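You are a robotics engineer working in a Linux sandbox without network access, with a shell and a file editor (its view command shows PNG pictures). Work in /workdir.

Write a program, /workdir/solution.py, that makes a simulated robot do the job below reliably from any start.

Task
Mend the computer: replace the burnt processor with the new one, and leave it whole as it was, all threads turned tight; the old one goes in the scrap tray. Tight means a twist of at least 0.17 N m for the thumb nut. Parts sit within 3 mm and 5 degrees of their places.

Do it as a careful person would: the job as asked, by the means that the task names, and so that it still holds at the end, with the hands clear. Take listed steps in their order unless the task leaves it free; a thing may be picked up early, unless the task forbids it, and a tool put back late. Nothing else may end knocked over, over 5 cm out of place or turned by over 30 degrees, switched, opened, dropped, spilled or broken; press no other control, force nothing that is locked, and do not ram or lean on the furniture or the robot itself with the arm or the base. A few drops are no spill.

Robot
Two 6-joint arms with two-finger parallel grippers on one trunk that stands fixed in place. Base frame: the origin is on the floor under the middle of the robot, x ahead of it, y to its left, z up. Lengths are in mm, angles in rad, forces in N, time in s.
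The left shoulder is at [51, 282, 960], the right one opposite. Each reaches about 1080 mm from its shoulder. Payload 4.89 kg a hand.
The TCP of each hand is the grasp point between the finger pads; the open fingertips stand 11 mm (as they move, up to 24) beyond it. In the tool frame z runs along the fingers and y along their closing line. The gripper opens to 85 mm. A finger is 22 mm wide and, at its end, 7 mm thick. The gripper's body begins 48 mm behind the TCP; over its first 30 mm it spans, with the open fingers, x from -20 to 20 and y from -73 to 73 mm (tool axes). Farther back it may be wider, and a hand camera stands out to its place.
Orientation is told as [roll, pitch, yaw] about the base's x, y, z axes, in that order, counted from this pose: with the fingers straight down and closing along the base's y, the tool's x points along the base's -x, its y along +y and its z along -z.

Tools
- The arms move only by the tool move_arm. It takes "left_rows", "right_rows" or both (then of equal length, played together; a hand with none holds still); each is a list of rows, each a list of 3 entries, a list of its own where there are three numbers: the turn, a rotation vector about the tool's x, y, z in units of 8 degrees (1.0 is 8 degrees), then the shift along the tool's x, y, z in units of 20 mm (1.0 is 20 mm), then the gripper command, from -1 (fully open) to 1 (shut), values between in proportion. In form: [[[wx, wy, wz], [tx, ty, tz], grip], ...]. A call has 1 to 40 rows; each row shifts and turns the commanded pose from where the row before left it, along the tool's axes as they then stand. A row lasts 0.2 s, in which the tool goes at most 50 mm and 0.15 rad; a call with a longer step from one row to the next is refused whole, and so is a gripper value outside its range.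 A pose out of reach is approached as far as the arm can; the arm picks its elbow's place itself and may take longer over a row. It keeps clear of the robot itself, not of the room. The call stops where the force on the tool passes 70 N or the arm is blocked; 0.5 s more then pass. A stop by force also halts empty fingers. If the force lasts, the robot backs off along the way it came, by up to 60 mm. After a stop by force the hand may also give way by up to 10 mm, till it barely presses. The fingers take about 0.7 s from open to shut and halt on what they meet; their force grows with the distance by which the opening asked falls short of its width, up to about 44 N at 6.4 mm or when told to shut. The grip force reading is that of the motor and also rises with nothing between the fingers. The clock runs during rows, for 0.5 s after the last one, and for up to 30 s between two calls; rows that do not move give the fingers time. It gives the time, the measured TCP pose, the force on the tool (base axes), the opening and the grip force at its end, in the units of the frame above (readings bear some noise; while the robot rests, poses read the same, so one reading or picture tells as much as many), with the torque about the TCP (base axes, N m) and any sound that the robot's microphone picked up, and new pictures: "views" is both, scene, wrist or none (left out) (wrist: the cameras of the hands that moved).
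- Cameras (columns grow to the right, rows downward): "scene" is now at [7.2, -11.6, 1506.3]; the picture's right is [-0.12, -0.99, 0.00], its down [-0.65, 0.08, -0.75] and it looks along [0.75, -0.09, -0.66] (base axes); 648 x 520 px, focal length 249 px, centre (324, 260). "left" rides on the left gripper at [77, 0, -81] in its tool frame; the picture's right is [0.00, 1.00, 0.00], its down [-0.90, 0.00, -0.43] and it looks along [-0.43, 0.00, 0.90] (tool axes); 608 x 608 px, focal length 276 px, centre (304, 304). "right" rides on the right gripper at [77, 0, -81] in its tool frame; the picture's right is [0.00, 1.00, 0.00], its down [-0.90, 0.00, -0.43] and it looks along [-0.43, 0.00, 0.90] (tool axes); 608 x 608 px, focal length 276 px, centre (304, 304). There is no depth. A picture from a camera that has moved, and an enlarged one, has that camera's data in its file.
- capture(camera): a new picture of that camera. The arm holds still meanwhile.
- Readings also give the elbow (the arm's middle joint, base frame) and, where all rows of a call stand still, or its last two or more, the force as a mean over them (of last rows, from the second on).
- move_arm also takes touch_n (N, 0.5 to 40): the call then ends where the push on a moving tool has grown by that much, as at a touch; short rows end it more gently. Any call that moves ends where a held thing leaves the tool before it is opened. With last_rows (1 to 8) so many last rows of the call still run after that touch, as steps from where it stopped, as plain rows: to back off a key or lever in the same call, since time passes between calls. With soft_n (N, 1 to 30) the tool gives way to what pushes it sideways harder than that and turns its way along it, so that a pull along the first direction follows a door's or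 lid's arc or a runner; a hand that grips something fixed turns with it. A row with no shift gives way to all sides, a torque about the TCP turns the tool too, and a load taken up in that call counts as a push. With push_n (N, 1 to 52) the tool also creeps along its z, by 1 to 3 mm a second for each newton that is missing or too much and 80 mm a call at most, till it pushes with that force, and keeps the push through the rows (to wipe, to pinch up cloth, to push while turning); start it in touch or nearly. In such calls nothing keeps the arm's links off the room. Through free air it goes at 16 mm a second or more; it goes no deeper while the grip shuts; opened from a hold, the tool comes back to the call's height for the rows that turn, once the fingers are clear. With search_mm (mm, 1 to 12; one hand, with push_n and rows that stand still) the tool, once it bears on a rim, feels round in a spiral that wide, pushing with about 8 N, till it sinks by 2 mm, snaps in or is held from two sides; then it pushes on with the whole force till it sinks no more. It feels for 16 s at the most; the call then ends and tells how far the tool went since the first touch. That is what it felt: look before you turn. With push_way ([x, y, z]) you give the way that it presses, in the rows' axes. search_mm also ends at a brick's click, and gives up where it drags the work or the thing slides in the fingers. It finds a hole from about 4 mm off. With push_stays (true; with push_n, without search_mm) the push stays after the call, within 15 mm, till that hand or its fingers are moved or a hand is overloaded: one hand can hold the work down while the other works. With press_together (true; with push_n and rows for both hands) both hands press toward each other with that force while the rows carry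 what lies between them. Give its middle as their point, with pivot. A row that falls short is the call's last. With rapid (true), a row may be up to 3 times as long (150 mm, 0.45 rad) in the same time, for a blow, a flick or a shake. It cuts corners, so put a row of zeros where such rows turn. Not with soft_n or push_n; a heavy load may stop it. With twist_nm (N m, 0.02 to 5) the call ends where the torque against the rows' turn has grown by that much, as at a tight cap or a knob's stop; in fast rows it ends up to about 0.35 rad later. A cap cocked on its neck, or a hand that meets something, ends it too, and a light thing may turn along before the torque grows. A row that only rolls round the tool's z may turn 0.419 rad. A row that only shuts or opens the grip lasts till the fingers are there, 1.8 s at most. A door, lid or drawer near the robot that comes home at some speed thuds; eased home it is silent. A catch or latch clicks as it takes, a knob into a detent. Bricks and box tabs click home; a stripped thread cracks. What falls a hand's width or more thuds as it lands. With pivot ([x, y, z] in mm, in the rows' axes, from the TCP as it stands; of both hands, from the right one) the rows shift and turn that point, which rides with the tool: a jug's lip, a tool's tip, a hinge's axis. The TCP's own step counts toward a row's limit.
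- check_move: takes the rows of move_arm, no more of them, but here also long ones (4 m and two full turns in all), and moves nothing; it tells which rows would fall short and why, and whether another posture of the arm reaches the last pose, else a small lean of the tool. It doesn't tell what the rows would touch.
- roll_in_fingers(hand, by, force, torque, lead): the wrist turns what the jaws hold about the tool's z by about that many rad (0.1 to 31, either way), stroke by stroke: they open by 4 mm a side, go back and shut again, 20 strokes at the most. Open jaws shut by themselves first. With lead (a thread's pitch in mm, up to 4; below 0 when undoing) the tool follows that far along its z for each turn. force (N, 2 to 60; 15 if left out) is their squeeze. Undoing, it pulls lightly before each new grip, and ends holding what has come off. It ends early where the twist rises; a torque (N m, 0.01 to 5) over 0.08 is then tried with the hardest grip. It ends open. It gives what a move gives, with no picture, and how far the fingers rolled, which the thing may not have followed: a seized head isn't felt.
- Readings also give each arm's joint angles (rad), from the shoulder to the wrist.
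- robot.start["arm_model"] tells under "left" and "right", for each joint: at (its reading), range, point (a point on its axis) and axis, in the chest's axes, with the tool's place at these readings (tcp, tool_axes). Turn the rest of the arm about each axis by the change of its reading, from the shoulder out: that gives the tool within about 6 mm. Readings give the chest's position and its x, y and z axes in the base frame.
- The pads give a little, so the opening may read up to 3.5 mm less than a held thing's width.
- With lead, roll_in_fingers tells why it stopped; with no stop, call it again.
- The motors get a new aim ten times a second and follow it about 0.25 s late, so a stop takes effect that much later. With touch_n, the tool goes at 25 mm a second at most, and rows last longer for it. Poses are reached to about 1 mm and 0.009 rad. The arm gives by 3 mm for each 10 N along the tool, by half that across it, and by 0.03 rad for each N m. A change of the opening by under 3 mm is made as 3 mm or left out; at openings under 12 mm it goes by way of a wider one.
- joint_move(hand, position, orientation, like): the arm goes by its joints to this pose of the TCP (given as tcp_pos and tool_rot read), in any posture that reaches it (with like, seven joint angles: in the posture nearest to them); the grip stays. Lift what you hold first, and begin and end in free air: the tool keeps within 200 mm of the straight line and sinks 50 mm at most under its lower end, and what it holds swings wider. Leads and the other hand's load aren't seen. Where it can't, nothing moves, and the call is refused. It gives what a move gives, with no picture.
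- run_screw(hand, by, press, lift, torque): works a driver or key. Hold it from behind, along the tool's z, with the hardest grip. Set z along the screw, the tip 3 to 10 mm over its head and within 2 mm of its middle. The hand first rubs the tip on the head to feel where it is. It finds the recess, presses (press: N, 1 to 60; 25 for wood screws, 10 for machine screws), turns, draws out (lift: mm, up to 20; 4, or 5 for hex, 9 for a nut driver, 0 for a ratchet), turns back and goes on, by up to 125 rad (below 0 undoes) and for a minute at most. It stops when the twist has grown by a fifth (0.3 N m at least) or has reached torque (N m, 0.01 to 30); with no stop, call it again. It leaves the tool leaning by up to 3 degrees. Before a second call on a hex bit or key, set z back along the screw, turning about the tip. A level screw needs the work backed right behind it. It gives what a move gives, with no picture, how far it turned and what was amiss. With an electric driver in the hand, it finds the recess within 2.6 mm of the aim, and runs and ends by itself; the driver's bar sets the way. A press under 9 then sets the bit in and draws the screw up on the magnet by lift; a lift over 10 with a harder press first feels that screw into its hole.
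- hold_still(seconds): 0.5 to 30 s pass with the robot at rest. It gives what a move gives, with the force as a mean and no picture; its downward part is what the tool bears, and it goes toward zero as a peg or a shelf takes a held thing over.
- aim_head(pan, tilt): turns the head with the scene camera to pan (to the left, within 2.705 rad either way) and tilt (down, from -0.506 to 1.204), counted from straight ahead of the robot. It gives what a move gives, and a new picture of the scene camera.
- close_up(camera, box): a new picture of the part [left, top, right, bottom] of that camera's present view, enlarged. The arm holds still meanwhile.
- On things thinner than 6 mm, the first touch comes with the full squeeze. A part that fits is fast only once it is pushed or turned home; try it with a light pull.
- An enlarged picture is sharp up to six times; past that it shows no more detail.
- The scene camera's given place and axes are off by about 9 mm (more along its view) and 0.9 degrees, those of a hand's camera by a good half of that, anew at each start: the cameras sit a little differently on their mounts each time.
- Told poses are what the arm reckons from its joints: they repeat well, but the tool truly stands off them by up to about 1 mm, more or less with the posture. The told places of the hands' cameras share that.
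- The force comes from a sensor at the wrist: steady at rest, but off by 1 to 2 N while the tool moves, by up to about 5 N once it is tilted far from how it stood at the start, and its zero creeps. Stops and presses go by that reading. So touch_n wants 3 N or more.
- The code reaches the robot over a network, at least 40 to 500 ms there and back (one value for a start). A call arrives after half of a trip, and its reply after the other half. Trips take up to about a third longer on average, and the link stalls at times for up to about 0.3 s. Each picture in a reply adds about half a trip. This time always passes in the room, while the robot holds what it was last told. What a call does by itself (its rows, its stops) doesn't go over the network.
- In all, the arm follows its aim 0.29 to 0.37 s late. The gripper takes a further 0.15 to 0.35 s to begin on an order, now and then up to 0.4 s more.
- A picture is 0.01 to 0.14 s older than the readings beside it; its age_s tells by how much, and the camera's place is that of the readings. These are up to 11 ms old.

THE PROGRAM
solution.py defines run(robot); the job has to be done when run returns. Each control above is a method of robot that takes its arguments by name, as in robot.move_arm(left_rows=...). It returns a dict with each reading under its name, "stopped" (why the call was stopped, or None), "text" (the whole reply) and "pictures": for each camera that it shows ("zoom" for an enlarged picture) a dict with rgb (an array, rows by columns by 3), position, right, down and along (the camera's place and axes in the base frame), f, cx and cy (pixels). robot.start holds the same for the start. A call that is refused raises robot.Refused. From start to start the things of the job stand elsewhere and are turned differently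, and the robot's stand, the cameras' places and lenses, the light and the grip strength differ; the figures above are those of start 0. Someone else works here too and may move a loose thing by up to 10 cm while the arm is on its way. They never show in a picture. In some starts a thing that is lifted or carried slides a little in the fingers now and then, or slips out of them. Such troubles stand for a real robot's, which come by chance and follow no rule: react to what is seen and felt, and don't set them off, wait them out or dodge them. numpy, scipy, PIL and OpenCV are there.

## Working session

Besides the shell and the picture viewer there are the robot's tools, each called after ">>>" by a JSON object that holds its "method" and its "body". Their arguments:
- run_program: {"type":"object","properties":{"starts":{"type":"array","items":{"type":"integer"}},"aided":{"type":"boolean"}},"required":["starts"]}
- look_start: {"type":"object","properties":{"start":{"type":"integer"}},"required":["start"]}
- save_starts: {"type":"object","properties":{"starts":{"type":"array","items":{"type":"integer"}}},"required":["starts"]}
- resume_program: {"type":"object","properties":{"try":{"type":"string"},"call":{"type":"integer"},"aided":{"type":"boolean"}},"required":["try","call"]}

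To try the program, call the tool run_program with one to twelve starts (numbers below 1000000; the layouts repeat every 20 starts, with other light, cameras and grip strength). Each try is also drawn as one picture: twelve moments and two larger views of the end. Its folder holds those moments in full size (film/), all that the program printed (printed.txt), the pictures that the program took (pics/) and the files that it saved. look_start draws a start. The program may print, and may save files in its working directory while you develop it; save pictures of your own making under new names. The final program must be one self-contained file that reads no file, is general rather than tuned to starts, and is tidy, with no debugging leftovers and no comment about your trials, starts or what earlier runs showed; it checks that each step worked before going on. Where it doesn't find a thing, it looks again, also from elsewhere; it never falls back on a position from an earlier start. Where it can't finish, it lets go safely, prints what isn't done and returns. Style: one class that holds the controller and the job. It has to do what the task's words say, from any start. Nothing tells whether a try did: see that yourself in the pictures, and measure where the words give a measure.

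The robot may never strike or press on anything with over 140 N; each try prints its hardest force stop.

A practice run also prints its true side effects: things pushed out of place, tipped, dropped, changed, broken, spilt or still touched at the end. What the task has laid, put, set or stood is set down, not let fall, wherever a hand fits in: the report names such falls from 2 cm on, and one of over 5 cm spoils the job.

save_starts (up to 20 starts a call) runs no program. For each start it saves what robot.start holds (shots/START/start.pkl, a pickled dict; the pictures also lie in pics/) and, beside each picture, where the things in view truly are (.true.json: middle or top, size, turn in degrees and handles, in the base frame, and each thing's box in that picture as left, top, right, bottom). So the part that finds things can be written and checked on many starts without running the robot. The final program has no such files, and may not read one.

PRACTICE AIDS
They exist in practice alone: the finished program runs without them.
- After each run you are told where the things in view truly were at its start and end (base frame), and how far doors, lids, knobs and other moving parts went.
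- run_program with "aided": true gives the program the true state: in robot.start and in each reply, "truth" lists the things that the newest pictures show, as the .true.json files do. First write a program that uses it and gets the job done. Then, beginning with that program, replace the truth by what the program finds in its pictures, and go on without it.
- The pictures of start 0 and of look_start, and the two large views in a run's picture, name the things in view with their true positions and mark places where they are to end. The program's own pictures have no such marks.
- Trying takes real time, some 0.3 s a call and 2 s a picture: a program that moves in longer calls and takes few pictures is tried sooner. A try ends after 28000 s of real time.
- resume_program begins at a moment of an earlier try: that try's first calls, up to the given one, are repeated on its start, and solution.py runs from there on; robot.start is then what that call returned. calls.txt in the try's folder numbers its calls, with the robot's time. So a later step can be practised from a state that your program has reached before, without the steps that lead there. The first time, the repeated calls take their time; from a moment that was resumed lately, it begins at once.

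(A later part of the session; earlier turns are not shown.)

View /tmp/m.png

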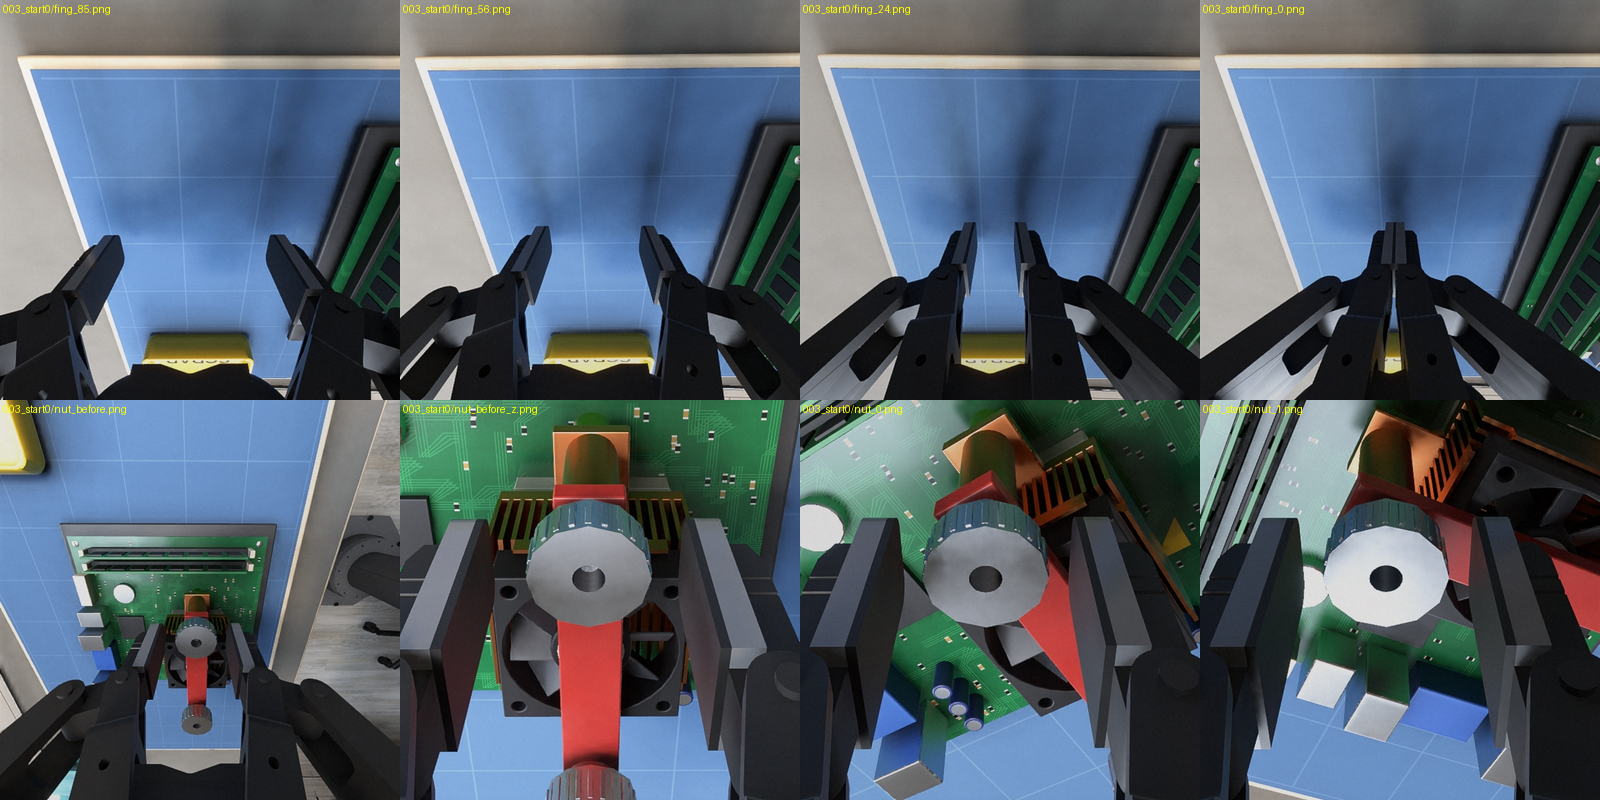

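```bash
cd /workdir; cat > dev/lib.py <<'EOF'
import numpy as np, cv2, json, pickle, time
from scipy.spatial.transform import Rotation as Rot
from PIL import Image
R0=np.diag([-1.,1,-1])
def rpy(r,p,y): return Rot.from_euler('xyz',[r,p,y]).as_matrix()@R0
def G(o): return 1-2*o/85.
class Dev:
    def __init__(s,robot):
        s.r=robot; s.last=robot.start; s.n=0; s.w0=time.time()
        s.grip={h:float(np.clip(G(s.last[h+'_opening']),-1,1)) for h in('left','right')}
        s.cmd={h:s.pose(h) for h in('left','right')}
    def pose(s,h):
        return np.array(s.last[h+'_tcp_pos'],float), rpy(*s.last[h+'_tool_rot'])
    def sync(s,h): s.cmd[h]=s.pose(h)
    def rows(s,h,p,R,g=None,step=40,astep=0.14):
        p0,Rc=s.cmd[h]
        if g is None: g=s.grip[h]
        p=np.array(p,float)
        rv=Rot.from_matrix(Rc.T@R).as_rotvec()
        n=int(max(1,np.ceil(np.linalg.norm(p-p0)/step),np.ceil(np.linalg.norm(rv)/astep)))
        out=[]
        for i in range(n):
            d=Rc.T@((p-p0)/n)
            out.append([list(map(float,rv/n/np.radians(8))),list(map(float,d/20)),float(g)])
            Rc=Rc@Rot.from_rotvec(rv/n).as_matrix()
        return out
    def go(s,h,p,R=None,g=None,step=40,pad=0,tag='',**kw):
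        if R is None: R=s.cmd[h][1]
        if g is not None: s.grip[h]=g
        p=np.array(p,float); p0=s.cmd[h][0]
        rows=s.rows(h,p,R,g,step)
        rows+= [[[0,0,0],[0,0,0],float(s.grip[h])]]*pad
        s.last=s.r.move_arm(**{h+'_rows':rows},**kw)
        s.cmd[h]=(p,R)
        if s.last['stopped']:
            u=(p-p0)/max(1e-9,np.linalg.norm(p-p0)); s.cmd[h]=(p0+u*((s.pose(h)[0]-p0)@u),R)
        s.show(h,tag+' go %s'%np.round(p,1))
        return s.last
    def show(s,h,tag):
        l=s.last
        print(tag,'|t',l['t'],'p',l[h+'_tcp_pos'],'r',l[h+'_tool_rot'],'F',l[h+'_ft_force'],'Tz',l[h+'_wrist_torque'][2],'o',l[h+'_opening'],'gf',l[h+'_grip_force'],'stop',(l['stopped'] or '')[:140])
        extra=[x for x in l['text'].split('\n') if not x.startswith(('left_','right_','t:','chest','head pan','stopped')) and 'joints allow' not in x]
        if extra: print('     ',extra)
    def setgrip(s,h,g,n=1,tag=''):
        s.grip[h]=g
        s.last=s.r.move_arm(**{h+'_rows':[[[0,0,0],[0,0,0],float(g)]]*n})
        s.show(h,tag+' grip %.2f'%g)
    def save(s,pic,name,truth=None):
        Image.fromarray(pic['rgb']).save(name+'.png')
        d={k:(v.tolist() if hasattr(v,'tolist') else v) for k,v in pic.items() if k!='rgb'}
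        d['state']={k:v for k,v in s.last.items() if k.startswith(('left_','right_'))}
        if truth is not None: d['truth']=truth
        json.dump(d,open(name+'.json','w'))
    def snap(s,cam,name,box=None,tr=None):
        r=s.r.capture(camera=cam) if box is None else s.r.close_up(camera=cam,box=[int(b) for b in box])
        pic=r['pictures'][cam if box is None else 'zoom']
        s.save(pic,name,r.get('truth'))
        s.reply=r
        if tr:
            for t in r.get('truth',[]):
                if any(n in t['name'] for n in tr): print('   T',[v for k,v in t.items() if k!='box'])
        return pic
def proj(pic,P):
    d=np.array(P,float)-np.array(pic['position'])
    z=d@np.array(pic['along'])
    return np.stack([pic['cx']+pic['f']*(d@np.array(pic['right']))/z, pic['cy']+pic['f']*(d@np.array(pic['down']))/z],-1)
def boxat(pic,P,half):
    u,v=proj(pic,P); return [u-half,v-half,u+half,v+half]
EOF
cat > dev/e3.py <<'EOF'
def run(robot):
    d=Dev(robot) if 'left_opening' in robot.start else None
    if d is None:
        robot.start.update(robot.hold_still(seconds=0.5)); d=Dev(robot)
    h='left'
    rng=np.random.default_rng(0)
    for i in range(14):
        p=np.array([740,150,850.])+rng.uniform(-30,30,3); R=rpy(0,0,-1.57 if i>5 else 0)
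        d.go(h,p+[0,0,[3,6,12][i%3]],R); d.go(h,p,R)
        q,Q=d.pose(h); print('ERR',np.round(q-p,1),np.round(Rot.from_matrix(Q@R.T).as_rotvec(),3),d.last['left_joint angles'])
    d.go(h,[600,300,1000],rpy(0,0,0))
    h='right'
    print('wall',time.time()-d.w0)
    for k in range(2):
        d.last=robot.roll_in_fingers(hand=h,by=-25,lead=-1.0,force=25,torque=0.5); d.show(h,'roll'); 
        d.snap(h,'nut_%d'%k,[204,280,404,480],tr=['nut'])
        print('wall',time.time()-d.w0)
        if d.last['right_grip_force']>3: break
EOF
cat dev/lib.py dev/e3.py > solution.py
```

```text
(no output)
```

>>> {"method": "resume_program", "body": {"try": "runs/003_start0", "call": 46, "aided": true}}

```text
start 0: the program ran to its end; ended at 281 s after 31 calls; force stops 0; side effects: retro nut1 is still touched; picture: runs/004_start0/film.png
truly, at the start (base frame, mm): new processor middle [905.0, 50.0, 760.0], turned -90.0 degrees; copper cooler middle [755.0, -120.0, 798.0], turned -90.0 degrees; cooler fan middle [755.0, -120.0, 811.0], turned -90.0 degrees; clamp bar middle [755.0, -120.0, 821.0], turned -90.0 degrees; thumb nut middle [755.0, -78.0, 831.0], turned -90.0 degrees; thumb nut middle [755.0, -162.0, 831.0], turned -90.0 degrees; retro scrap top [915.0, -310.0, 753.0], turned -90.0 degrees
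truly, at the end (base frame, mm): new processor middle [905.0, 50.0, 760.0], turned -90.0 degrees; copper cooler middle [755.0, -120.0, 798.0], turned -90.0 degrees; cooler fan middle [755.0, -120.0, 811.0], turned -90.0 degrees; clamp bar middle [755.0, -120.0, 821.0], turned -90.0 degrees; thumb nut middle [755.0, -78.0, 831.0], turned -90.0 degrees; thumb nut middle [755.0, -162.0, 842.0], turned -16.0 degrees; retro scrap top [915.0, -310.0, 753.0], turned -90.0 degrees; computer mainboard middle [780.0, -130.0, 791.0], turned -90.0 degrees; computer work board middle [815.0, -120.0, 748.0], turned -90.0 degrees; scrap tray middle [915.0, -310.0, 760.0], turned -90.0 degrees; computer leaflet middle [1122.0, -48.0, 873.0], turned -95.0 degrees
746.9 143.  879.8] |t 201.0 p [746.3, 142.4, 880.4] r [0.0, 0.0, -1.571] F [-0.5, -0.2, 0.6] Tz 0.02 o 85.1 gf 0.1 stop 
ERR [-0.6 -0.6  0.6] [ 0.     0.    -0.001] [0.202, 0.695, 0.0, 1.307, 2.002, 1.571, -1.368]
 go [768.9 161.1 862. ] |t 201.9 p [768.8, 160.9, 863.0] r [-0.002, -0.002, -1.571] F [-0.2, -0.2, 0.4] Tz 0.0 o 85.1 gf 0.0 stop 
 go [768.9 161.1 859. ] |t 202.9 p [768.6, 161.0, 859.3] r [0.0, 0.0, -1.571] F [-0.4, -0.3, 0.5] Tz 0.02 o 85.1 gf 0.0 stop 
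ERR [-0.3 -0.1  0.3] [ 0.     0.    -0.001] [0.171, 0.749, 0.0, 1.271, 2.019, 1.571, -1.4]
 go [751.3 143.3 834.1] |t 203.8 p [750.8, 143.5, 835.2] r [0.0, 0.0, -1.571] F [-0.8, 0.4, 0.2] Tz 0.02 o 85.1 gf 0.0 stop 
 go [751.3 143.3 828.1] |t 204.7 p [750.8, 143.5, 829.0] r [0.0, 0.0, -1.571] F [-0.6, 0.2, 0.5] Tz 0.02 o 85.1 gf 0.1 stop 
ERR [-0.5  0.2  0.9] [ 0.     0.    -0.001] [0.199, 0.761, 0.0, 1.337, 2.096, 1.571, -1.372]
 go [753.3 151.5 850.6] |t 205.6 p [752.8, 151.2, 851.1] r [0.0, -0.002, -1.571] F [-0.2, 0.1, 0.0] Tz -0.01 o 85.1 gf 0.0 stop 
 go [753.3 151.5 838.6] |t 206.5 p [752.6, 151.1, 839.6] r [-0.002, 0.0, -1.571] F [-0.3, 0.2, 0.6] Tz 0.02 o 85.1 gf 0.0 stop 
ERR [-0.7 -0.4  1. ] [-0.     0.002 -0.001] [0.188, 0.745, 0.0, 1.332, 2.077, 1.571, -1.382]
 go [739.2 173.4 879. ] |t 207.6 p [738.9, 172.6, 880.3] r [0.002, -0.002, -1.571] F [-0.2, -0.1, -0.2] Tz -0.01 o 85.1 gf 0.1 stop 
 go [739.2 173.4 876. ] |t 208.6 p [739.0, 172.4, 876.7] r [0.0, 0.0, -1.571] F [-0.2, 0.1, 0.0] Tz 0.01 o 85.1 gf 0.1 stop 
ERR [-0.2 -1.   0.7] [ 0.     0.    -0.001] [0.162, 0.66, 0.0, 1.379, 2.039, 1.571, -1.408]
 go [731.5 154.3 845.3] |t 209.5 p [730.7, 153.7, 845.3] r [-0.002, 0.0, -1.571] F [-0.2, 0.1, 0.4] Tz 0.01 o 85.1 gf 0.0 stop 
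 go [731.5 154.3 839.3] |t 210.4 p [731.2, 153.5, 840.3] r [0.0, 0.0, -1.571] F [-0.7, -0.1, 0.6] Tz 0.01 o 85.1 gf 0.2 stop 
ERR [-0.3 -0.8  1. ] [ 0.     0.    -0.001] [0.19, 0.7, 0.0, 1.414, 2.114, 1.571, -1.381]
 go [ 600.  300. 1000.] |t 213.5 p [599.5, 299.3, 999.9] r [0.0, 0.0, 0.002] F [0.1, -0.4, 0.4] Tz 0.01 o 85.1 gf 0.0 stop 
wall 38.88224530220032
roll |t 280.6 p [754.3, -162.1, 864.1] r [0.0, -0.01, 2.873] F [-0.1, -0.8, -0.8] Tz -0.03 o 23.5 gf 43.4 stop it has come off its thread and is still held
      ['fingers rolled: -15.01', 'strokes: 6']
   T ['thumb nut', [755.0, -78.0, 831.0], [25.0, 24.0, 15.0], -90.0, 0, [824.0, 839.0]]
   T ['thumb nut', [755.0, -162.0, 842.0], [25.0, 24.0, 15.0], -16.0, 2, [834.0, 850.0]]
wall 170.34625816345215
```

```bash
cd /workdir; ls runs; grep -v "^ go" runs/004*/printed.txt | cut -c1-260
```

```text
002_start0
003_start0
004_start0
ERR [ 0.2 -0.4  0.4] [0.    0.002 0.   ] [0.211, 0.77, 0.0, 1.337, 2.105, 1.571, 0.211]
ERR [-0.1  0.   0.4] [0.    0.002 0.   ] [0.175, 0.609, 0.0, 1.471, 2.079, 1.571, 0.175]
ERR [ 0.2 -0.1  0.4] [0.    0.002 0.   ] [0.173, 0.709, 0.0, 1.361, 2.068, 1.571, 0.173]
ERR [ 0.4 -0.1 -0.1] [0.    0.002 0.   ] [0.162, 0.784, 0.0, 1.319, 2.101, 1.571, 0.162]
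ERR [-0.  -0.1  0.4] [0.    0.002 0.   ] [0.225, 0.761, 0.0, 1.232, 1.993, 1.571, 0.225]
ERR [-0.1 -0.6  0.4] [0.    0.002 0.   ] [0.169, 0.651, 0.0, 1.463, 2.114, 1.571, 0.169]
ERR [ 0.1 -0.6  0.6] [ 0.     0.    -0.001] [0.204, 0.724, 0.0, 1.424, 2.149, 1.571, -1.367]
ERR [ 0.  -0.5  0.9] [ 0.     0.    -0.001] [0.187, 0.646, 0.0, 1.454, 2.1, 1.571, -1.384]
ERR [-0.6 -0.6  0.6] [ 0.     0.    -0.001] [0.202, 0.695, 0.0, 1.307, 2.002, 1.571, -1.368]
ERR [-0.3 -0.1  0.3] [ 0.     0.    -0.001] [0.171, 0.749, 0.0, 1.271, 2.019, 1.571, -1.4]
ERR [-0.5  0.2  0.9] [ 0.     0.    -0.001] [0.199, 0.761, 0.0, 1.337, 2.096, 1.571, -1.372]
ERR [-0.7 -0.4  1. ] [-0.     0.002 -0.001] [0.188, 0.745, 0.0, 1.332, 2.077, 1.571, -1.382]
ERR [-0.2 -1.   0.7] [ 0.     0.    -0.001] [0.162, 0.66, 0.0, 1.379, 2.039, 1.571, -1.408]
ERR [-0.3 -0.8  1. ] [ 0.     0.    -0.001] [0.19, 0.7, 0.0, 1.414, 2.114, 1.571, -1.381]
wall 38.88224530220032
roll |t 280.6 p [754.3, -162.1, 864.1] r [0.0, -0.01, 2.873] F [-0.1, -0.8, -0.8] Tz -0.03 o 23.5 gf 43.4 stop it has come off its thread and is still held
      ['fingers rolled: -15.01', 'strokes: 6']
   T ['thumb nut', [755.0, -78.0, 831.0], [25.0, 24.0, 15.0], -90.0, 0, [824.0, 839.0]]
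   T ['thumb nut', [755.0, -162.0, 842.0], [25.0, 24.0, 15.0], -16.0, 2, [834.0, 850.0]]
wall 170.34625816345215
```

```bash
cd /workdir; cat > dev/e4.py <<'EOF'
Z=[0,0,0]
def turn(d,h,a,g=None,step=0.4,pre=[],post=[],**kw):
    g=d.grip[h] if g is None else g
    n=int(np.ceil(abs(a)/step))
    rows=pre+[[[0,0,a/n/np.radians(8)],Z,g]]*n+post
    d.last=d.r.move_arm(**{h+'_rows':rows},**kw)
    p,R=d.cmd[h]; d.cmd[h]=(p,R@Rot.from_rotvec([0,0,a]).as_matrix())
    if d.last['stopped']:
        Q=d.pose(h)[1]; rv=Rot.from_matrix(R.T@Q).as_rotvec(); ang=np.arctan2((R.T@Q)[1,0],(R.T@Q)[0,0])
        d.cmd[h]=(p,R@Rot.from_rotvec([0,0,ang]).as_matrix())
    d.grip[h]=rows[-1][2]
    d.show(h,'turn %.2f j6=%.2f'%(a,d.last[h+'_joint angles'][6]))
def unscrew(d,h,P,name):
    R=rpy(0,0,np.pi/2)
    d.go(h,[P[0],P[1],900],R,g=G(36))
    d.go(h,[P[0],P[1],851.5],R)
    j=d.last[h+'_joint angles'][6]
    sgn=1 if h=='right' else -1
    turn(d,h,sgn*2.8-j if h=='right' else j+2.8)
    for k in range(9):
        d.setgrip(h,1)
        if k==0:
            for i in range(5): turn(d,h,-0.08,step=0.04)
            turn(d,h,-5.2)
        else: turn(d,h,-5.6)
        p,R=d.cmd[h]
        d.snap(h,name+'_%d'%k,[204,280,404,480],tr=['nut'])
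        if k>=5:
            d.go(h,p+[0,0,5],step=2.5,touch_n=6,tag='pull')
            if not d.last['stopped']: return
        d.setgrip(h,G(34))
        d.go(h,p+[0,0,0.9])
        turn(d,h,5.6)
def run(robot):
    d=Dev(robot); h='right'
    for name,y,spot in[('nA',-162,[790,-260]),('nB',-78,[790,-300])]:
        unscrew(d,h,[755,y],name)
        d.go(h,d.cmd[h][0]+[0,0,25])
        R=rpy(0,0,np.pi/2)
        j=d.last[h+'_joint angles'][6]
        turn(d,h,-1.2-j)
        d.go(h,[spot[0],spot[1],885],R if 0 else None)
        d.go(h,[spot[0],spot[1],785])
        d.go(h,[spot[0],spot[1],770],step=2,touch_n=3,tag='set')
        d.setgrip(h,G(40))
        d.snap(h,name+'_down',[204,280,404,480],tr=['nut'])
        d.go(h,[spot[0],spot[1],900])
        print('wall',time.time()-d.w0)
EOF
cat dev/lib.py dev/e4.py > solution.py; python3 - <<'EOF'
import json,glob,numpy as np
exec(open('/workdir/dev/lib.py').read())
for f in sorted(glob.glob('/workdir/runs/00[23]_start0/*.json')):
    j=json.load(open(f))
    if j['f']>280 or 'scene' in f: continue
    h='left' if 'g_cpu' in f else 'right'
    p=np.array(j['state'][h+'_tcp_pos']);R=rpy(*j['state'][h+'_tool_rot'])
    print(f[-16:],np.round(R.T@(np.array(j['position'])-p),2),np.round(R.T@j['right'],4),np.round(R.T@j['along'],4))
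EOF
```

```text
tart0/b_top.json [ 75.32  -0.22 -79.9 ] [-0.     1.    -0.002] [-0.4301  0.0018  0.9028]
tart0/c_top.json [ 7.562e+01  6.000e-02 -8.118e+01] [-0.002   1.     -0.0027] [-0.4299  0.0017  0.9028]
rt0/d_front.json [ 76.28   0.36 -79.54] [-2.3e-03  1.0e+00  6.0e-04] [-0.4293 -0.0015  0.9031]
art0/e_side.json [ 77.61  -1.24 -79.99] [-1.6e-03  1.0e+00  9.0e-04] [-0.431  -0.0016  0.9024]
t0/f_manual.json [ 76.8    0.36 -79.16] [-1.4e-03  1.0e+00 -1.0e-04] [-4.296e-01 -6.000e-04  9.029e-01]
tart0/g_cpu.json [ 76.63   1.   -83.15] [-8.0e-04  1.0e+00 -1.1e-03] [-4.307e-01  5.000e-04  9.025e-01]
art0/fing_0.json [ 75.54   0.21 -80.43] [-8.e-04  1.e+00 -1.e-03] [-4.291e-01  6.000e-04  9.032e-01]
rt0/fing_24.json [ 75.36   0.15 -80.15] [-1.4e-03  1.0e+00 -2.0e-04] [-4.297e-01 -4.000e-04  9.029e-01]
rt0/fing_40.json [ 7.54e+01  1.00e-02 -8.02e+01] [-0.0012  1.     -0.0011] [-4.288e-01  5.000e-04  9.034e-01]
rt0/fing_56.json [ 75.34   0.11 -80.25] [-0.0017  1.     -0.0016] [-4.302e-01  7.000e-04  9.028e-01]
rt0/fing_70.json [ 75.38   0.21 -80.  ] [-0.0021  1.     -0.001 ] [-0.4294  0.      0.903 ]
rt0/fing_85.json [ 75.5    0.14 -80.5 ] [-4.e-04  1.e+00 -2.e-03] [-0.4286  0.0017  0.9034]
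/nut_before.json [ 76.67  -1.95 -80.23] [-3.0e-04  1.0e+00 -1.4e-03] [-0.431   0.0011  0.9024]
```

>>> {"method": "run_program", "body": {"starts": [0], "aided": true}}

```text
start 0: the program ran to its end; ended at 194 s after 114 calls; force stops 0; side effects: none; picture: runs/005_start0/film.png
truly, at the start (base frame, mm): new processor middle [905.0, 50.0, 760.0], turned -90.0 degrees; copper cooler middle [755.0, -120.0, 798.0], turned -90.0 degrees; cooler fan middle [755.0, -120.0, 811.0], turned -90.0 degrees; clamp bar middle [755.0, -120.0, 821.0], turned -90.0 degrees; thumb nut middle [755.0, -78.0, 831.0], turned -90.0 degrees; thumb nut middle [755.0, -162.0, 831.0], turned -90.0 degrees; retro scrap top [915.0, -310.0, 753.0], turned -90.0 degrees
truly, at the end (base frame, mm): new processor middle [905.0, 50.0, 760.0], turned -90.0 degrees; copper cooler middle [755.0, -120.0, 798.0], turned -90.0 degrees; cooler fan middle [755.0, -120.0, 811.0], turned -90.0 degrees; clamp bar middle [755.0, -120.0, 821.0], turned -90.0 degrees; thumb nut middle [790.0, -300.0, 756.0], turned -96.0 degrees; thumb nut middle [791.0, -260.0, 756.0], turned -102.0 degrees; retro scrap top [915.0, -310.0, 753.0], turned -90.0 degrees; scrap tray middle [915.0, -310.0, 760.0], turned -90.0 degrees; computer mainboard middle [780.0, -130.0, 791.0], turned -90.0 degrees; computer work board middle [815.0, -120.0, 748.0], turned -90.0 degrees; computer leaflet middle [1122.0, -48.0, 873.0], turned -95.0 degrees
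6.0], [25.0, 24.0, 15.0], -102.0, 0, [749.0, 764.0]]
pull go [755. -78. 861.] |t 170.4 p [754.4, -77.8, 857.0] r [0.002, 0.002, 3.086] F [-0.2, -0.9, -1.9] Tz 0.0 o 23.5 gf 43.8 stop stopped in row 2 (right hand): the force on the tool changed by as much as was asked; the commanded pose now lies on the row's line, as far 
 grip 0.20 |t 171.7 p [754.4, -77.8, 857.1] r [0.002, 0.002, 3.086] F [-0.1, -0.7, -0.7] Tz -0.03 o 33.9 gf 0.0 stop 
 go [755.  -78.  856.9] |t 172.6 p [754.4, -77.8, 857.1] r [0.002, 0.002, 3.086] F [-0.2, -0.8, -0.6] Tz -0.03 o 33.9 gf 0.1 stop 
turn 5.60 j6=2.80 |t 176.2 p [754.4, -77.8, 857.0] r [-0.002, -0.004, -2.517] F [0.3, -0.4, -0.2] Tz -0.03 o 33.9 gf 0.0 stop 
 grip 1.00 |t 177.7 p [754.4, -77.8, 857.1] r [0.0, -0.004, -2.517] F [-0.1, -0.4, 0.4] Tz -0.02 o 24.1 gf 44.3 stop 
turn -5.60 j6=-2.81 |t 181.2 p [754.5, -77.9, 858.0] r [-0.003, -0.002, 3.091] F [-0.1, -0.4, 2.7] Tz -0.03 o 24.1 gf 44.2 stop 
   T ['thumb nut', [755.0, -78.0, 837.0], [25.0, 24.0, 15.0], -4.0, 0, [829.0, 844.0]]
   T ['thumb nut', [791.0, -260.0, 756.0], [25.0, 24.0, 15.0], -102.0, 0, [749.0, 764.0]]
pull go [755.  -78.  861.9] |t 182.7 p [755.1, -78.2, 862.0] r [-0.004, -0.002, 3.085] F [-0.4, -0.3, -0.8] Tz -0.03 o 24.1 gf 43.6 stop 
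 go [755.  -78.  886.9] |t 183.6 p [754.2, -78.2, 886.5] r [-0.004, -0.002, 3.085] F [0.0, -0.6, -0.6] Tz -0.04 o 24.1 gf 44.1 stop 
turn 1.60 j6=-1.20 |t 185.3 p [754.4, -78.0, 887.0] r [0.0, -0.002, 1.485] F [0.3, 0.0, -0.6] Tz -0.01 o 24.1 gf 43.6 stop 
 go [ 790. -300.  885.] |t 187.2 p [789.7, -300.2, 885.7] r [0.0, -0.003, 1.487] F [-0.2, 0.4, -0.6] Tz -0.02 o 24.1 gf 44.0 stop 
 go [ 790. -300.  785.] |t 188.5 p [789.6, -299.9, 785.3] r [0.0, -0.001, 1.487] F [0.4, -0.5, -0.4] Tz 0.0 o 24.1 gf 44.2 stop 
set go [ 790. -300.  770.] |t 190.5 p [789.3, -299.7, 777.6] r [0.0, -0.001, 1.487] F [0.0, -0.4, 0.5] Tz -0.01 o 24.1 gf 43.6 stop stopped in row 7 (right hand): the force on the tool changed by as much as was asked; the commanded pose now lies on the row's line, as far 
 grip 0.06 |t 191.8 p [789.3, -299.7, 777.6] r [0.0, -0.001, 1.487] F [0.0, -0.6, 0.0] Tz -0.01 o 40.0 gf 0.1 stop 
   T ['thumb nut', [790.0, -300.0, 756.0], [25.0, 24.0, 15.0], -96.0, 0, [749.0, 764.0]]
   T ['thumb nut', [791.0, -260.0, 756.0], [25.0, 24.0, 15.0], -102.0, 0, [749.0, 764.0]]
 go [ 790. -300.  900.] |t 193.8 p [789.9, -299.8, 899.8] r [0.0, -0.001, 1.487] F [0.0, -0.4, -1.0] Tz -0.02 o 40.0 gf 0.1 stop 
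wall 366.1906507015228
```

```bash
cd /workdir; cut -c1-200 runs/005*/printed.txt | grep -v "grip 0.20\|turn 5.60" | head -64;  grep wall runs/005*/printed.txt
```

```text
 go [ 755. -162.  900.] |t 3.1 p [754.9, -161.7, 899.7] r [0.002, 0.002, 1.572] F [0.0, -0.1, 0.0] Tz 0.0 o 36.4 gf 0.1 stop 
 go [ 755.  -162.   851.5] |t 4.2 p [755.0, -161.8, 851.5] r [0.0, 0.0, 1.571] F [0.4, -0.2, 0.1] Tz 0.01 o 36.4 gf 0.2 stop 
turn 4.20 j6=2.80 |t 7.3 p [754.9, -162.2, 851.4] r [0.002, 0.002, -2.625] F [0.2, -0.4, -0.2] Tz -0.01 o 36.4 gf 0.0 stop 
 grip 1.00 |t 8.6 p [754.6, -161.6, 851.5] r [0.0, 0.002, -2.627] F [-1.3, 1.5, 0.1] Tz -0.03 o 24.9 gf 43.7 stop 
turn -0.08 j6=2.72 |t 9.7 p [754.6, -161.6, 851.5] r [0.0, 0.002, -2.548] F [0.4, 0.0, -0.3] Tz -0.07 o 24.9 gf 43.4 stop 
turn -0.08 j6=2.64 |t 10.8 p [754.6, -161.6, 851.5] r [0.0, 0.002, -2.47] F [-0.2, -0.1, -0.3] Tz -0.07 o 24.9 gf 44.0 stop 
turn -0.08 j6=2.56 |t 11.9 p [754.6, -161.5, 851.5] r [0.0, 0.002, -2.388] F [0.5, -0.2, -0.3] Tz -0.06 o 24.9 gf 44.1 stop 
turn -0.08 j6=2.48 |t 13.0 p [754.5, -161.5, 851.5] r [0.0, 0.0, -2.309] F [-0.2, -0.2, -0.2] Tz -0.06 o 24.9 gf 43.5 stop 
turn -0.08 j6=2.40 |t 14.2 p [754.5, -161.5, 851.5] r [0.0, 0.0, -2.225] F [-0.2, -0.3, 0.1] Tz -0.04 o 24.9 gf 43.9 stop 
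turn -5.20 j6=-2.80 |t 17.5 p [754.6, -161.7, 852.3] r [0.003, 0.0, 2.976] F [0.0, 0.4, 2.4] Tz -0.04 o 24.9 gf 43.7 stop 
   T ['thumb nut', [755.0, -78.0, 831.0], [25.0, 24.0, 15.0], -90.0, 0, [824.0, 839.0]]
   T ['thumb nut', [755.0, -162.0, 832.0], [25.0, 24.0, 15.0], -129.0, 0, [824.0, 839.0]]
 go [ 755.  -162.   852.4] |t 20.1 p [754.9, -161.9, 852.5] r [0.003, 0.0, 2.977] F [0.3, 0.0, 0.0] Tz -0.01 o 34.4 gf 0.0 stop 
 grip 1.00 |t 24.9 p [754.7, -161.6, 852.7] r [-0.002, 0.0, -2.627] F [-1.4, 1.2, 0.1] Tz -0.02 o 24.9 gf 43.5 stop 
turn -5.60 j6=-2.80 |t 28.4 p [754.7, -161.9, 853.5] r [0.004, 0.0, 2.978] F [-0.7, 0.3, 2.0] Tz -0.03 o 24.9 gf 43.6 stop 
   T ['thumb nut', [755.0, -78.0, 831.0], [25.0, 24.0, 15.0], -90.0, 0, [824.0, 839.0]]
   T ['thumb nut', [755.0, -162.0, 833.0], [25.0, 24.0, 15.0], -168.0, 0, [825.0, 840.0]]
 go [ 755.  -162.   853.3] |t 31.0 p [754.5, -162.0, 853.4] r [0.004, 0.0, 2.978] F [0.2, 0.3, -0.3] Tz -0.02 o 33.6 gf 0.0 stop 
 grip 1.00 |t 35.9 p [754.3, -161.8, 853.5] r [0.002, 0.004, -2.621] F [-0.3, 0.5, -0.2] Tz -0.02 o 24.9 gf 43.5 stop 
turn -5.60 j6=-2.80 |t 39.4 p [754.6, -161.9, 854.6] r [0.003, 0.0, 2.976] F [-0.5, 0.5, 2.2] Tz -0.05 o 24.9 gf 43.8 stop 
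   T ['thumb nut', [755.0, -78.0, 831.0], [25.0, 24.0, 15.0], -90.0, 0, [824.0, 839.0]]
   T ['thumb nut', [755.0, -162.0, 834.0], [25.0, 24.0, 15.0], 153.0, 0, [826.0, 841.0]]
 go [ 755.  -162.   854.2] |t 42.0 p [754.7, -161.8, 854.6] r [0.003, 0.0, 2.976] F [0.0, -0.2, -0.3] Tz -0.02 o 33.6 gf 0.1 stop 
 grip 1.00 |t 47.1 p [754.5, -161.6, 854.7] r [0.002, 0.004, -2.628] F [-0.8, 0.6, 0.3] Tz -0.04 o 24.9 gf 43.5 stop 
turn -5.60 j6=-2.80 |t 50.6 p [754.7, -161.8, 855.6] r [0.003, -0.002, 2.974] F [-0.1, 0.0, 2.4] Tz -0.04 o 24.9 gf 43.8 stop 
   T ['thumb nut', [755.0, -78.0, 831.0], [25.0, 24.0, 15.0], -90.0, 0, [824.0, 839.0]]
   T ['thumb nut', [755.0, -162.0, 835.0], [25.0, 24.0, 15.0], 114.0, 0, [827.0, 842.0]]
 go [ 755.  -162.   855.1] |t 53.2 p [754.6, -161.8, 855.4] r [0.003, -0.002, 2.974] F [0.1, -0.3, -0.9] Tz -0.03 o 33.6 gf 0.1 stop 
 grip 1.00 |t 58.2 p [754.6, -161.5, 855.4] r [0.002, -0.002, -2.627] F [-0.7, 1.9, 0.1] Tz -0.04 o 24.9 gf 43.6 stop 
turn -5.60 j6=-2.80 |t 61.8 p [754.7, -162.0, 856.5] r [0.0, 0.0, 2.976] F [-0.3, 0.0, 2.6] Tz -0.03 o 24.9 gf 43.2 stop 
   T ['thumb nut', [755.0, -78.0, 831.0], [25.0, 24.0, 15.0], -90.0, 0, [824.0, 839.0]]
   T ['thumb nut', [755.0, -162.0, 835.0], [25.0, 24.0, 15.0], 75.0, 0, [828.0, 843.0]]
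 go [ 755. -162.  856.] |t 64.4 p [754.7, -161.8, 856.5] r [0.0, 0.0, 2.978] F [-0.2, -0.1, -0.1] Tz -0.03 o 33.6 gf 0.0 stop 
 grip 1.00 |t 69.5 p [754.6, -161.6, 856.5] r [-0.003, -0.002, -2.623] F [-0.8, 1.3, -0.3] Tz -0.01 o 24.9 gf 44.1 stop 
turn -5.60 j6=-2.80 |t 73.1 p [753.5, -161.8, 857.1] r [0.002, -0.003, 2.976] F [-4.1, 0.6, 3.0] Tz -0.04 o 24.1 gf 43.6 stop 
   T ['thumb nut', [755.0, -78.0, 831.0], [25.0, 24.0, 15.0], -90.0, 0, [824.0, 839.0]]
   T ['thumb nut', [755.0, -162.0, 836.0], [25.0, 24.0, 15.0], 28.0, 0, [829.0, 844.0]]
pull go [ 755. -162.  861.] |t 74.8 p [753.5, -161.9, 857.1] r [-0.002, -0.004, 2.977] F [-0.8, 0.1, -1.1] Tz -0.02 o 24.1 gf 43.1 stop stopped in row 2 (right hand): the force on the tool changed by 
 go [ 755.  -162.   856.9] |t 77.0 p [754.7, -161.9, 856.9] r [-0.002, -0.006, 2.977] F [-0.2, -0.3, 0.1] Tz -0.01 o 33.9 gf 0.1 stop 
 grip 1.00 |t 81.9 p [754.6, -161.7, 857.1] r [-0.002, 0.0, -2.628] F [-1.1, 1.9, 0.5] Tz -0.03 o 24.1 gf 43.8 stop 
turn -5.60 j6=-2.81 |t 85.4 p [754.9, -161.7, 857.8] r [0.002, -0.002, 2.977] F [0.0, -0.3, 2.2] Tz -0.02 o 24.1 gf 44.3 stop 
   T ['thumb nut', [755.0, -78.0, 831.0], [25.0, 24.0, 15.0], -90.0, 0, [823.0, 838.0]]
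   T ['thumb nut', [755.0, -162.0, 837.0], [25.0, 24.0, 15.0], -10.0, 0, [829.0, 844.0]]
pull go [ 755.  -162.   861.9] |t 86.9 p [754.6, -162.1, 861.7] r [0.002, -0.002, 2.974] F [0.1, -0.2, -0.2] Tz -0.02 o 24.1 gf 43.8 stop 
 go [ 755.  -162.   886.9] |t 87.8 p [754.9, -162.0, 887.1] r [0.002, -0.002, 2.974] F [0.0, -0.5, -0.2] Tz -0.03 o 24.1 gf 43.5 stop 
turn 1.60 j6=-1.20 |t 89.5 p [755.0, -162.0, 886.9] r [0.0, 0.0, 1.377] F [-0.1, -0.6, -0.9] Tz -0.03 o 24.1 gf 44.2 stop 
 go [ 790. -260.  885.] |t 90.8 p [789.8, -259.9, 885.1] r [0.0, 0.0, 1.377] F [0.0, -0.4, -0.4] Tz -0.01 o 24.1 gf 44.3 stop 
 go [ 790. -260.  785.] |t 92.1 p [789.4, -259.6, 785.6] r [-0.002, 0.0, 1.377] F [0.0, -0.4, -0.4] Tz -0.02 o 24.1 gf 43.5 stop 
set go [ 790. -260.  770.] |t 94.0 p [789.7, -259.5, 777.4] r [0.0, 0.0, 1.377] F [0.0, -0.4, 0.0] Tz -0.02 o 24.1 gf 44.0 stop stopped in row 7 (right hand): the force on the tool changed by as much 
 grip 0.06 |t 95.6 p [789.7, -259.5, 777.5] r [0.0, 0.0, 1.377] F [0.1, -0.5, 0.0] Tz -0.01 o 40.0 gf 0.0 stop 
   T ['thumb nut', [755.0, -78.0, 831.0], [25.0, 24.0, 15.0], -90.0, 0, [824.0, 839.0]]
   T ['thumb nut', [791.0, -260.0, 756.0], [25.0, 24.0, 15.0], -102.0, 0, [749.0, 764.0]]
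 go [ 790. -260.  900.] |t 97.5 p [789.3, -259.5, 899.7] r [-0.002, 0.0, 1.377] F [0.2, -0.5, -0.4] Tz -0.01 o 40.0 gf 0.0 stop 
wall 185.83048033714294
 go [755. -78. 900.] |t 99.2 p [754.9, -77.7, 900.4] r [-0.002, -0.002, 1.569] F [-1.0, -0.4, -0.5] Tz -0.01 o 36.1 gf 0.1 stop 
 go [755.  -78.  851.5] |t 100.3 p [754.7, -77.7, 851.9] r [-0.002, -0.003, 1.569] F [0.3, -0.1, 0.3] Tz 0.0 o 36.1 gf 0.1 stop 
turn 4.09 j6=2.80 |t 103.2 p [754.8, -77.9, 851.7] r [0.002, -0.003, -2.517] F [-0.1, -0.9, -0.1] Tz -0.01 o 36.1 gf 0.1 stop 
 grip 1.00 |t 104.7 p [754.7, -77.8, 851.7] r [0.002, -0.003, -2.517] F [-0.3, 0.1, 0.0] Tz -0.02 o 24.9 gf 44.2 stop 
turn -0.08 j6=2.72 |t 105.8 p [754.6, -77.8, 851.8] r [0.0, -0.004, -2.437] F [0.1, -0.1, -0.2] Tz -0.08 o 24.9 gf 43.8 stop 
turn -0.08 j6=2.64 |t 107.0 p [754.6, -77.8, 851.8] r [0.0, -0.003, -2.358] F [0.1, -0.1, -0.6] Tz -0.06 o 24.9 gf 43.7 stop 
turn -0.08 j6=2.56 |t 108.1 p [754.6, -77.7, 851.8] r [0.0, -0.004, -2.278] F [0.2, -0.2, -0.3] Tz -0.06 o 24.9 gf 43.3 stop 
turn -0.08 j6=2.48 |t 109.2 p [754.6, -77.7, 851.8] r [0.0, -0.003, -2.197] F [-0.1, -0.2, -0.2] Tz -0.04 o 24.9 gf 44.0 stop 
turn -0.08 j6=2.40 |t 110.3 p [754.6, -77.7, 851.8] r [0.0, -0.004, -2.119] F [-0.1, -0.4, -0.4] Tz -0.03 o 24.9 gf 43.7 stop 
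turn -5.20 j6=-2.81 |t 113.6 p [754.6, -77.9, 852.5] r [0.0, 0.0, 3.089] F [-0.1, -0.5, 2.4] Tz -0.04 o 24.9 gf 43.2 stop 
wall 185.83048033714294
wall 366.1906507015228
```

```bash
cd /workdir; cat > dev/e5.py <<'EOF'
Z=[0,0,0]
ALL=['bar','fan','cooler','processor']
def tip(o): return np.interp(o,[0,24,40,56,70,85],[24,23.8,22.7,19.7,16,10.5])
def views(d,h,name,P,half=70):
    P=np.array(P,float); s=1 if h=='right' else -1
    R=rpy(0,0,s*np.pi/2)
    d.go(h,[P[0],P[1]+s*55,900],R,g=-1)
    p=d.snap(h,name+'_a',boxat(camof(d,h),P,half),tr=ALL)
    d.go(h,[P[0]+40,P[1],900],rpy(0,0,0))
    p=d.snap(h,name+'_b',boxat(camof(d,h),P,half))
    d.go(h,[P[0],P[1],900],R)
def camof(d,h):
    p,R=d.pose(h)
    return dict(position=p+R@[77,0,-81],right=R@[0,1,0],down=R@[-.903,0,-.43],along=R@[-.43,0,.903],f=275.8,cx=304,cy=304)
def move_part(d,h,name,P,ztip,w,zbot,spot):
    s=1 if h=='right' else -1
    R=rpy(0,0,s*np.pi/2)
    z=ztip+tip(w)
    d.go(h,[P[0],P[1],900],R,g=G(w+12))
    d.go(h,[P[0],P[1],z+8])
    d.go(h,[P[0],P[1],z],step=2,touch_n=4)
    d.setgrip(h,1)
    d.snap(h,name+'_grip',[184,250,424,490],tr=ALL)
    d.go(h,[P[0],P[1],z+20],step=4,touch_n=12,tag='lift')
    d.go(h,[P[0],P[1],z+(845-zbot)],step=15)
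    d.last=d.r.hold_still(seconds=0.5); d.show(h,'held')
    d.snap(h,name+'_held',[154,220,454,520],tr=ALL)
    d.go(h,[spot[0],spot[1],z+(845-zbot)])
    d.go(h,[spot[0],spot[1],z+(757-zbot)])
    d.go(h,[spot[0],spot[1],z+(745-zbot)],step=2,touch_n=3,tag='set')
    d.setgrip(h,G(w+12))
    d.snap(h,name+'_down',[154,220,454,520],tr=ALL)
    d.go(h,[spot[0],spot[1],900])
def run(robot):
    robot.start.update(robot.hold_still(seconds=0.5)); d=Dev(robot); h='right'
    views(d,h,'bar',[755,-120,824],100)
    move_part(d,h,'bar',[755,-120],818.3,16,817.5,[840,-310])
    views(d,h,'fan',[755,-120,817],90)
    d.go(h,[650,-350,1000])
    h='left'
    move_part(d,h,'fan',[755,-120],810,50,805,[720,40])
    d.go(h,[650,250,1000])
    h='right'
    views(d,h,'cooler',[755,-120,805],90)
    move_part(d,h,'cooler',[755,-120],790,56,779,[705,-310])
    views(d,h,'cpu',[755,-120,780],75)
    print('wall',time.time()-d.w0)
EOF
cat dev/lib.py dev/e5.py > solution.py
```

```text
(no output)
```

>>> {"method": "resume_program", "body": {"try": "runs/005_start0", "call": 114, "aided": true}}

```text
start 0: the program ran to its end; ended at 296 s after 68 calls; force stops 0; side effects: none; picture: runs/006_start0/film.png
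truly, at the start (base frame, mm): new processor middle [905.0, 50.0, 760.0], turned -90.0 degrees; copper cooler middle [755.0, -120.0, 798.0], turned -90.0 degrees; cooler fan middle [755.0, -120.0, 811.0], turned -90.0 degrees; clamp bar middle [755.0, -120.0, 821.0], turned -90.0 degrees; thumb nut middle [755.0, -78.0, 831.0], turned -90.0 degrees; thumb nut middle [755.0, -162.0, 831.0], turned -90.0 degrees; retro scrap top [915.0, -310.0, 753.0], turned -90.0 degrees
truly, at the end (base frame, mm): new processor middle [905.0, 50.0, 760.0], turned -90.0 degrees; copper cooler middle [706.0, -310.0, 768.0], turned -90.0 degrees; cooler fan middle [721.0, 40.0, 755.0], turned -90.0 degrees; clamp bar middle [841.0, -311.0, 752.0], turned -90.0 degrees; thumb nut middle [790.0, -300.0, 756.0], turned -96.0 degrees; thumb nut middle [791.0, -260.0, 756.0], turned -102.0 degrees; burnt processor middle [755.0, -120.0, 776.0], turned -90.0 degrees; retro scrap top [915.0, -310.0, 753.0], turned -90.0 degrees; computer mainboard middle [780.0, -130.0, 791.0], turned -90.0 degrees; computer work board middle [815.0, -120.0, 748.0], turned -90.0 degrees; scrap tray middle [915.0, -310.0, 760.0], turned -90.0 degrees; computer leaflet middle [1122.0, -48.0, 873.0], turned -95.0 degrees
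4.5] Tz -0.04 o 56.0 gf 44.0 stop 
   T ['new processor', [905.0, 50.0, 760.0], [40.0, 40.0, 6.0], -90.0, 0, [757.0, 763.0]]
   T ['copper cooler', [755.0, -120.0, 864.0], [100.0, 56.0, 38.0], -90.0, 0, [845.0, 883.0]]
   T ['cooler fan', [721.0, 40.0, 755.0], [50.0, 50.0, 12.0], -90.0, 0, [749.0, 761.0]]
   T ['clamp bar', [841.0, -311.0, 752.0], [104.0, 16.0, 6.0], -90.0, 0, [749.0, 755.0]]
   T ['burnt processor', [755.0, -120.0, 776.0], [40.0, 40.0, 6.0], -90.0, 0, [773.0, 779.0]]
 go [ 705.  -310.   875.7] |t 280.5 p [704.4, -311.0, 875.6] r [0.002, 0.0, 1.566] F [0.0, -0.4, -3.8] Tz -0.03 o 56.0 gf 43.4 stop 
 go [ 705.  -310.   787.7] |t 281.8 p [704.3, -310.5, 787.7] r [0.002, 0.0, 1.566] F [0.3, -0.3, -3.5] Tz -0.01 o 56.0 gf 43.7 stop 
set go [ 705.  -310.   775.7] |t 283.8 p [704.6, -310.9, 778.9] r [0.002, 0.0, 1.566] F [0.4, -0.9, -3.1] Tz -0.03 o 56.0 gf 43.5 stop stopped in row 6 (right hand): the force on the tool changed by as much as was asked; the commanded pose now lies on the row's line, as far 
 grip -0.60 |t 285.1 p [704.6, -310.9, 778.9] r [0.002, 0.0, 1.566] F [-0.1, -0.4, -0.1] Tz -0.01 o 68.3 gf 0.1 stop 
   T ['new processor', [905.0, 50.0, 760.0], [40.0, 40.0, 6.0], -90.0, 0, [757.0, 763.0]]
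   T ['copper cooler', [706.0, -310.0, 768.0], [100.0, 56.0, 38.0], -90.0, 0, [749.0, 787.0]]
   T ['cooler fan', [721.0, 40.0, 755.0], [50.0, 50.0, 12.0], -90.0, 0, [749.0, 761.0]]
   T ['clamp bar', [841.0, -311.0, 752.0], [104.0, 16.0, 6.0], -90.0, 0, [749.0, 755.0]]
 go [ 705. -310.  900.] |t 287.0 p [704.8, -310.5, 900.1] r [0.002, 0.0, 1.566] F [-0.1, -0.4, -0.3] Tz -0.03 o 68.3 gf 0.0 stop 
 go [755. -65. 900.] |t 289.3 p [754.4, -65.8, 899.0] r [0.002, 0.002, 1.566] F [0.0, -0.8, 0.0] Tz -0.03 o 85.1 gf 0.1 stop 
   T ['new processor', [905.0, 50.0, 760.0], [40.0, 40.0, 6.0], -90.0, 0, [757.0, 763.0]]
   T ['copper cooler', [706.0, -310.0, 768.0], [100.0, 56.0, 38.0], -90.0, 0, [749.0, 787.0]]
   T ['cooler fan', [721.0, 40.0, 755.0], [50.0, 50.0, 12.0], -90.0, 0, [749.0, 761.0]]
   T ['clamp bar', [841.0, -311.0, 752.0], [104.0, 16.0, 6.0], -90.0, 0, [749.0, 755.0]]
   T ['burnt processor', [755.0, -120.0, 776.0], [40.0, 40.0, 6.0], -90.0, 0, [773.0, 779.0]]
 go [ 795. -120.  900.] |t 292.8 p [794.5, -120.3, 898.9] r [0.0, 0.0, 0.002] F [-0.4, -0.1, 0.0] Tz -0.04 o 85.1 gf 0.1 stop 
 go [ 755. -120.  900.] |t 296.2 p [754.4, -120.7, 899.0] r [0.004, 0.0, 1.569] F [0.4, -0.4, -0.4] Tz -0.03 o 85.1 gf 0.0 stop 
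wall 145.910169839859
```

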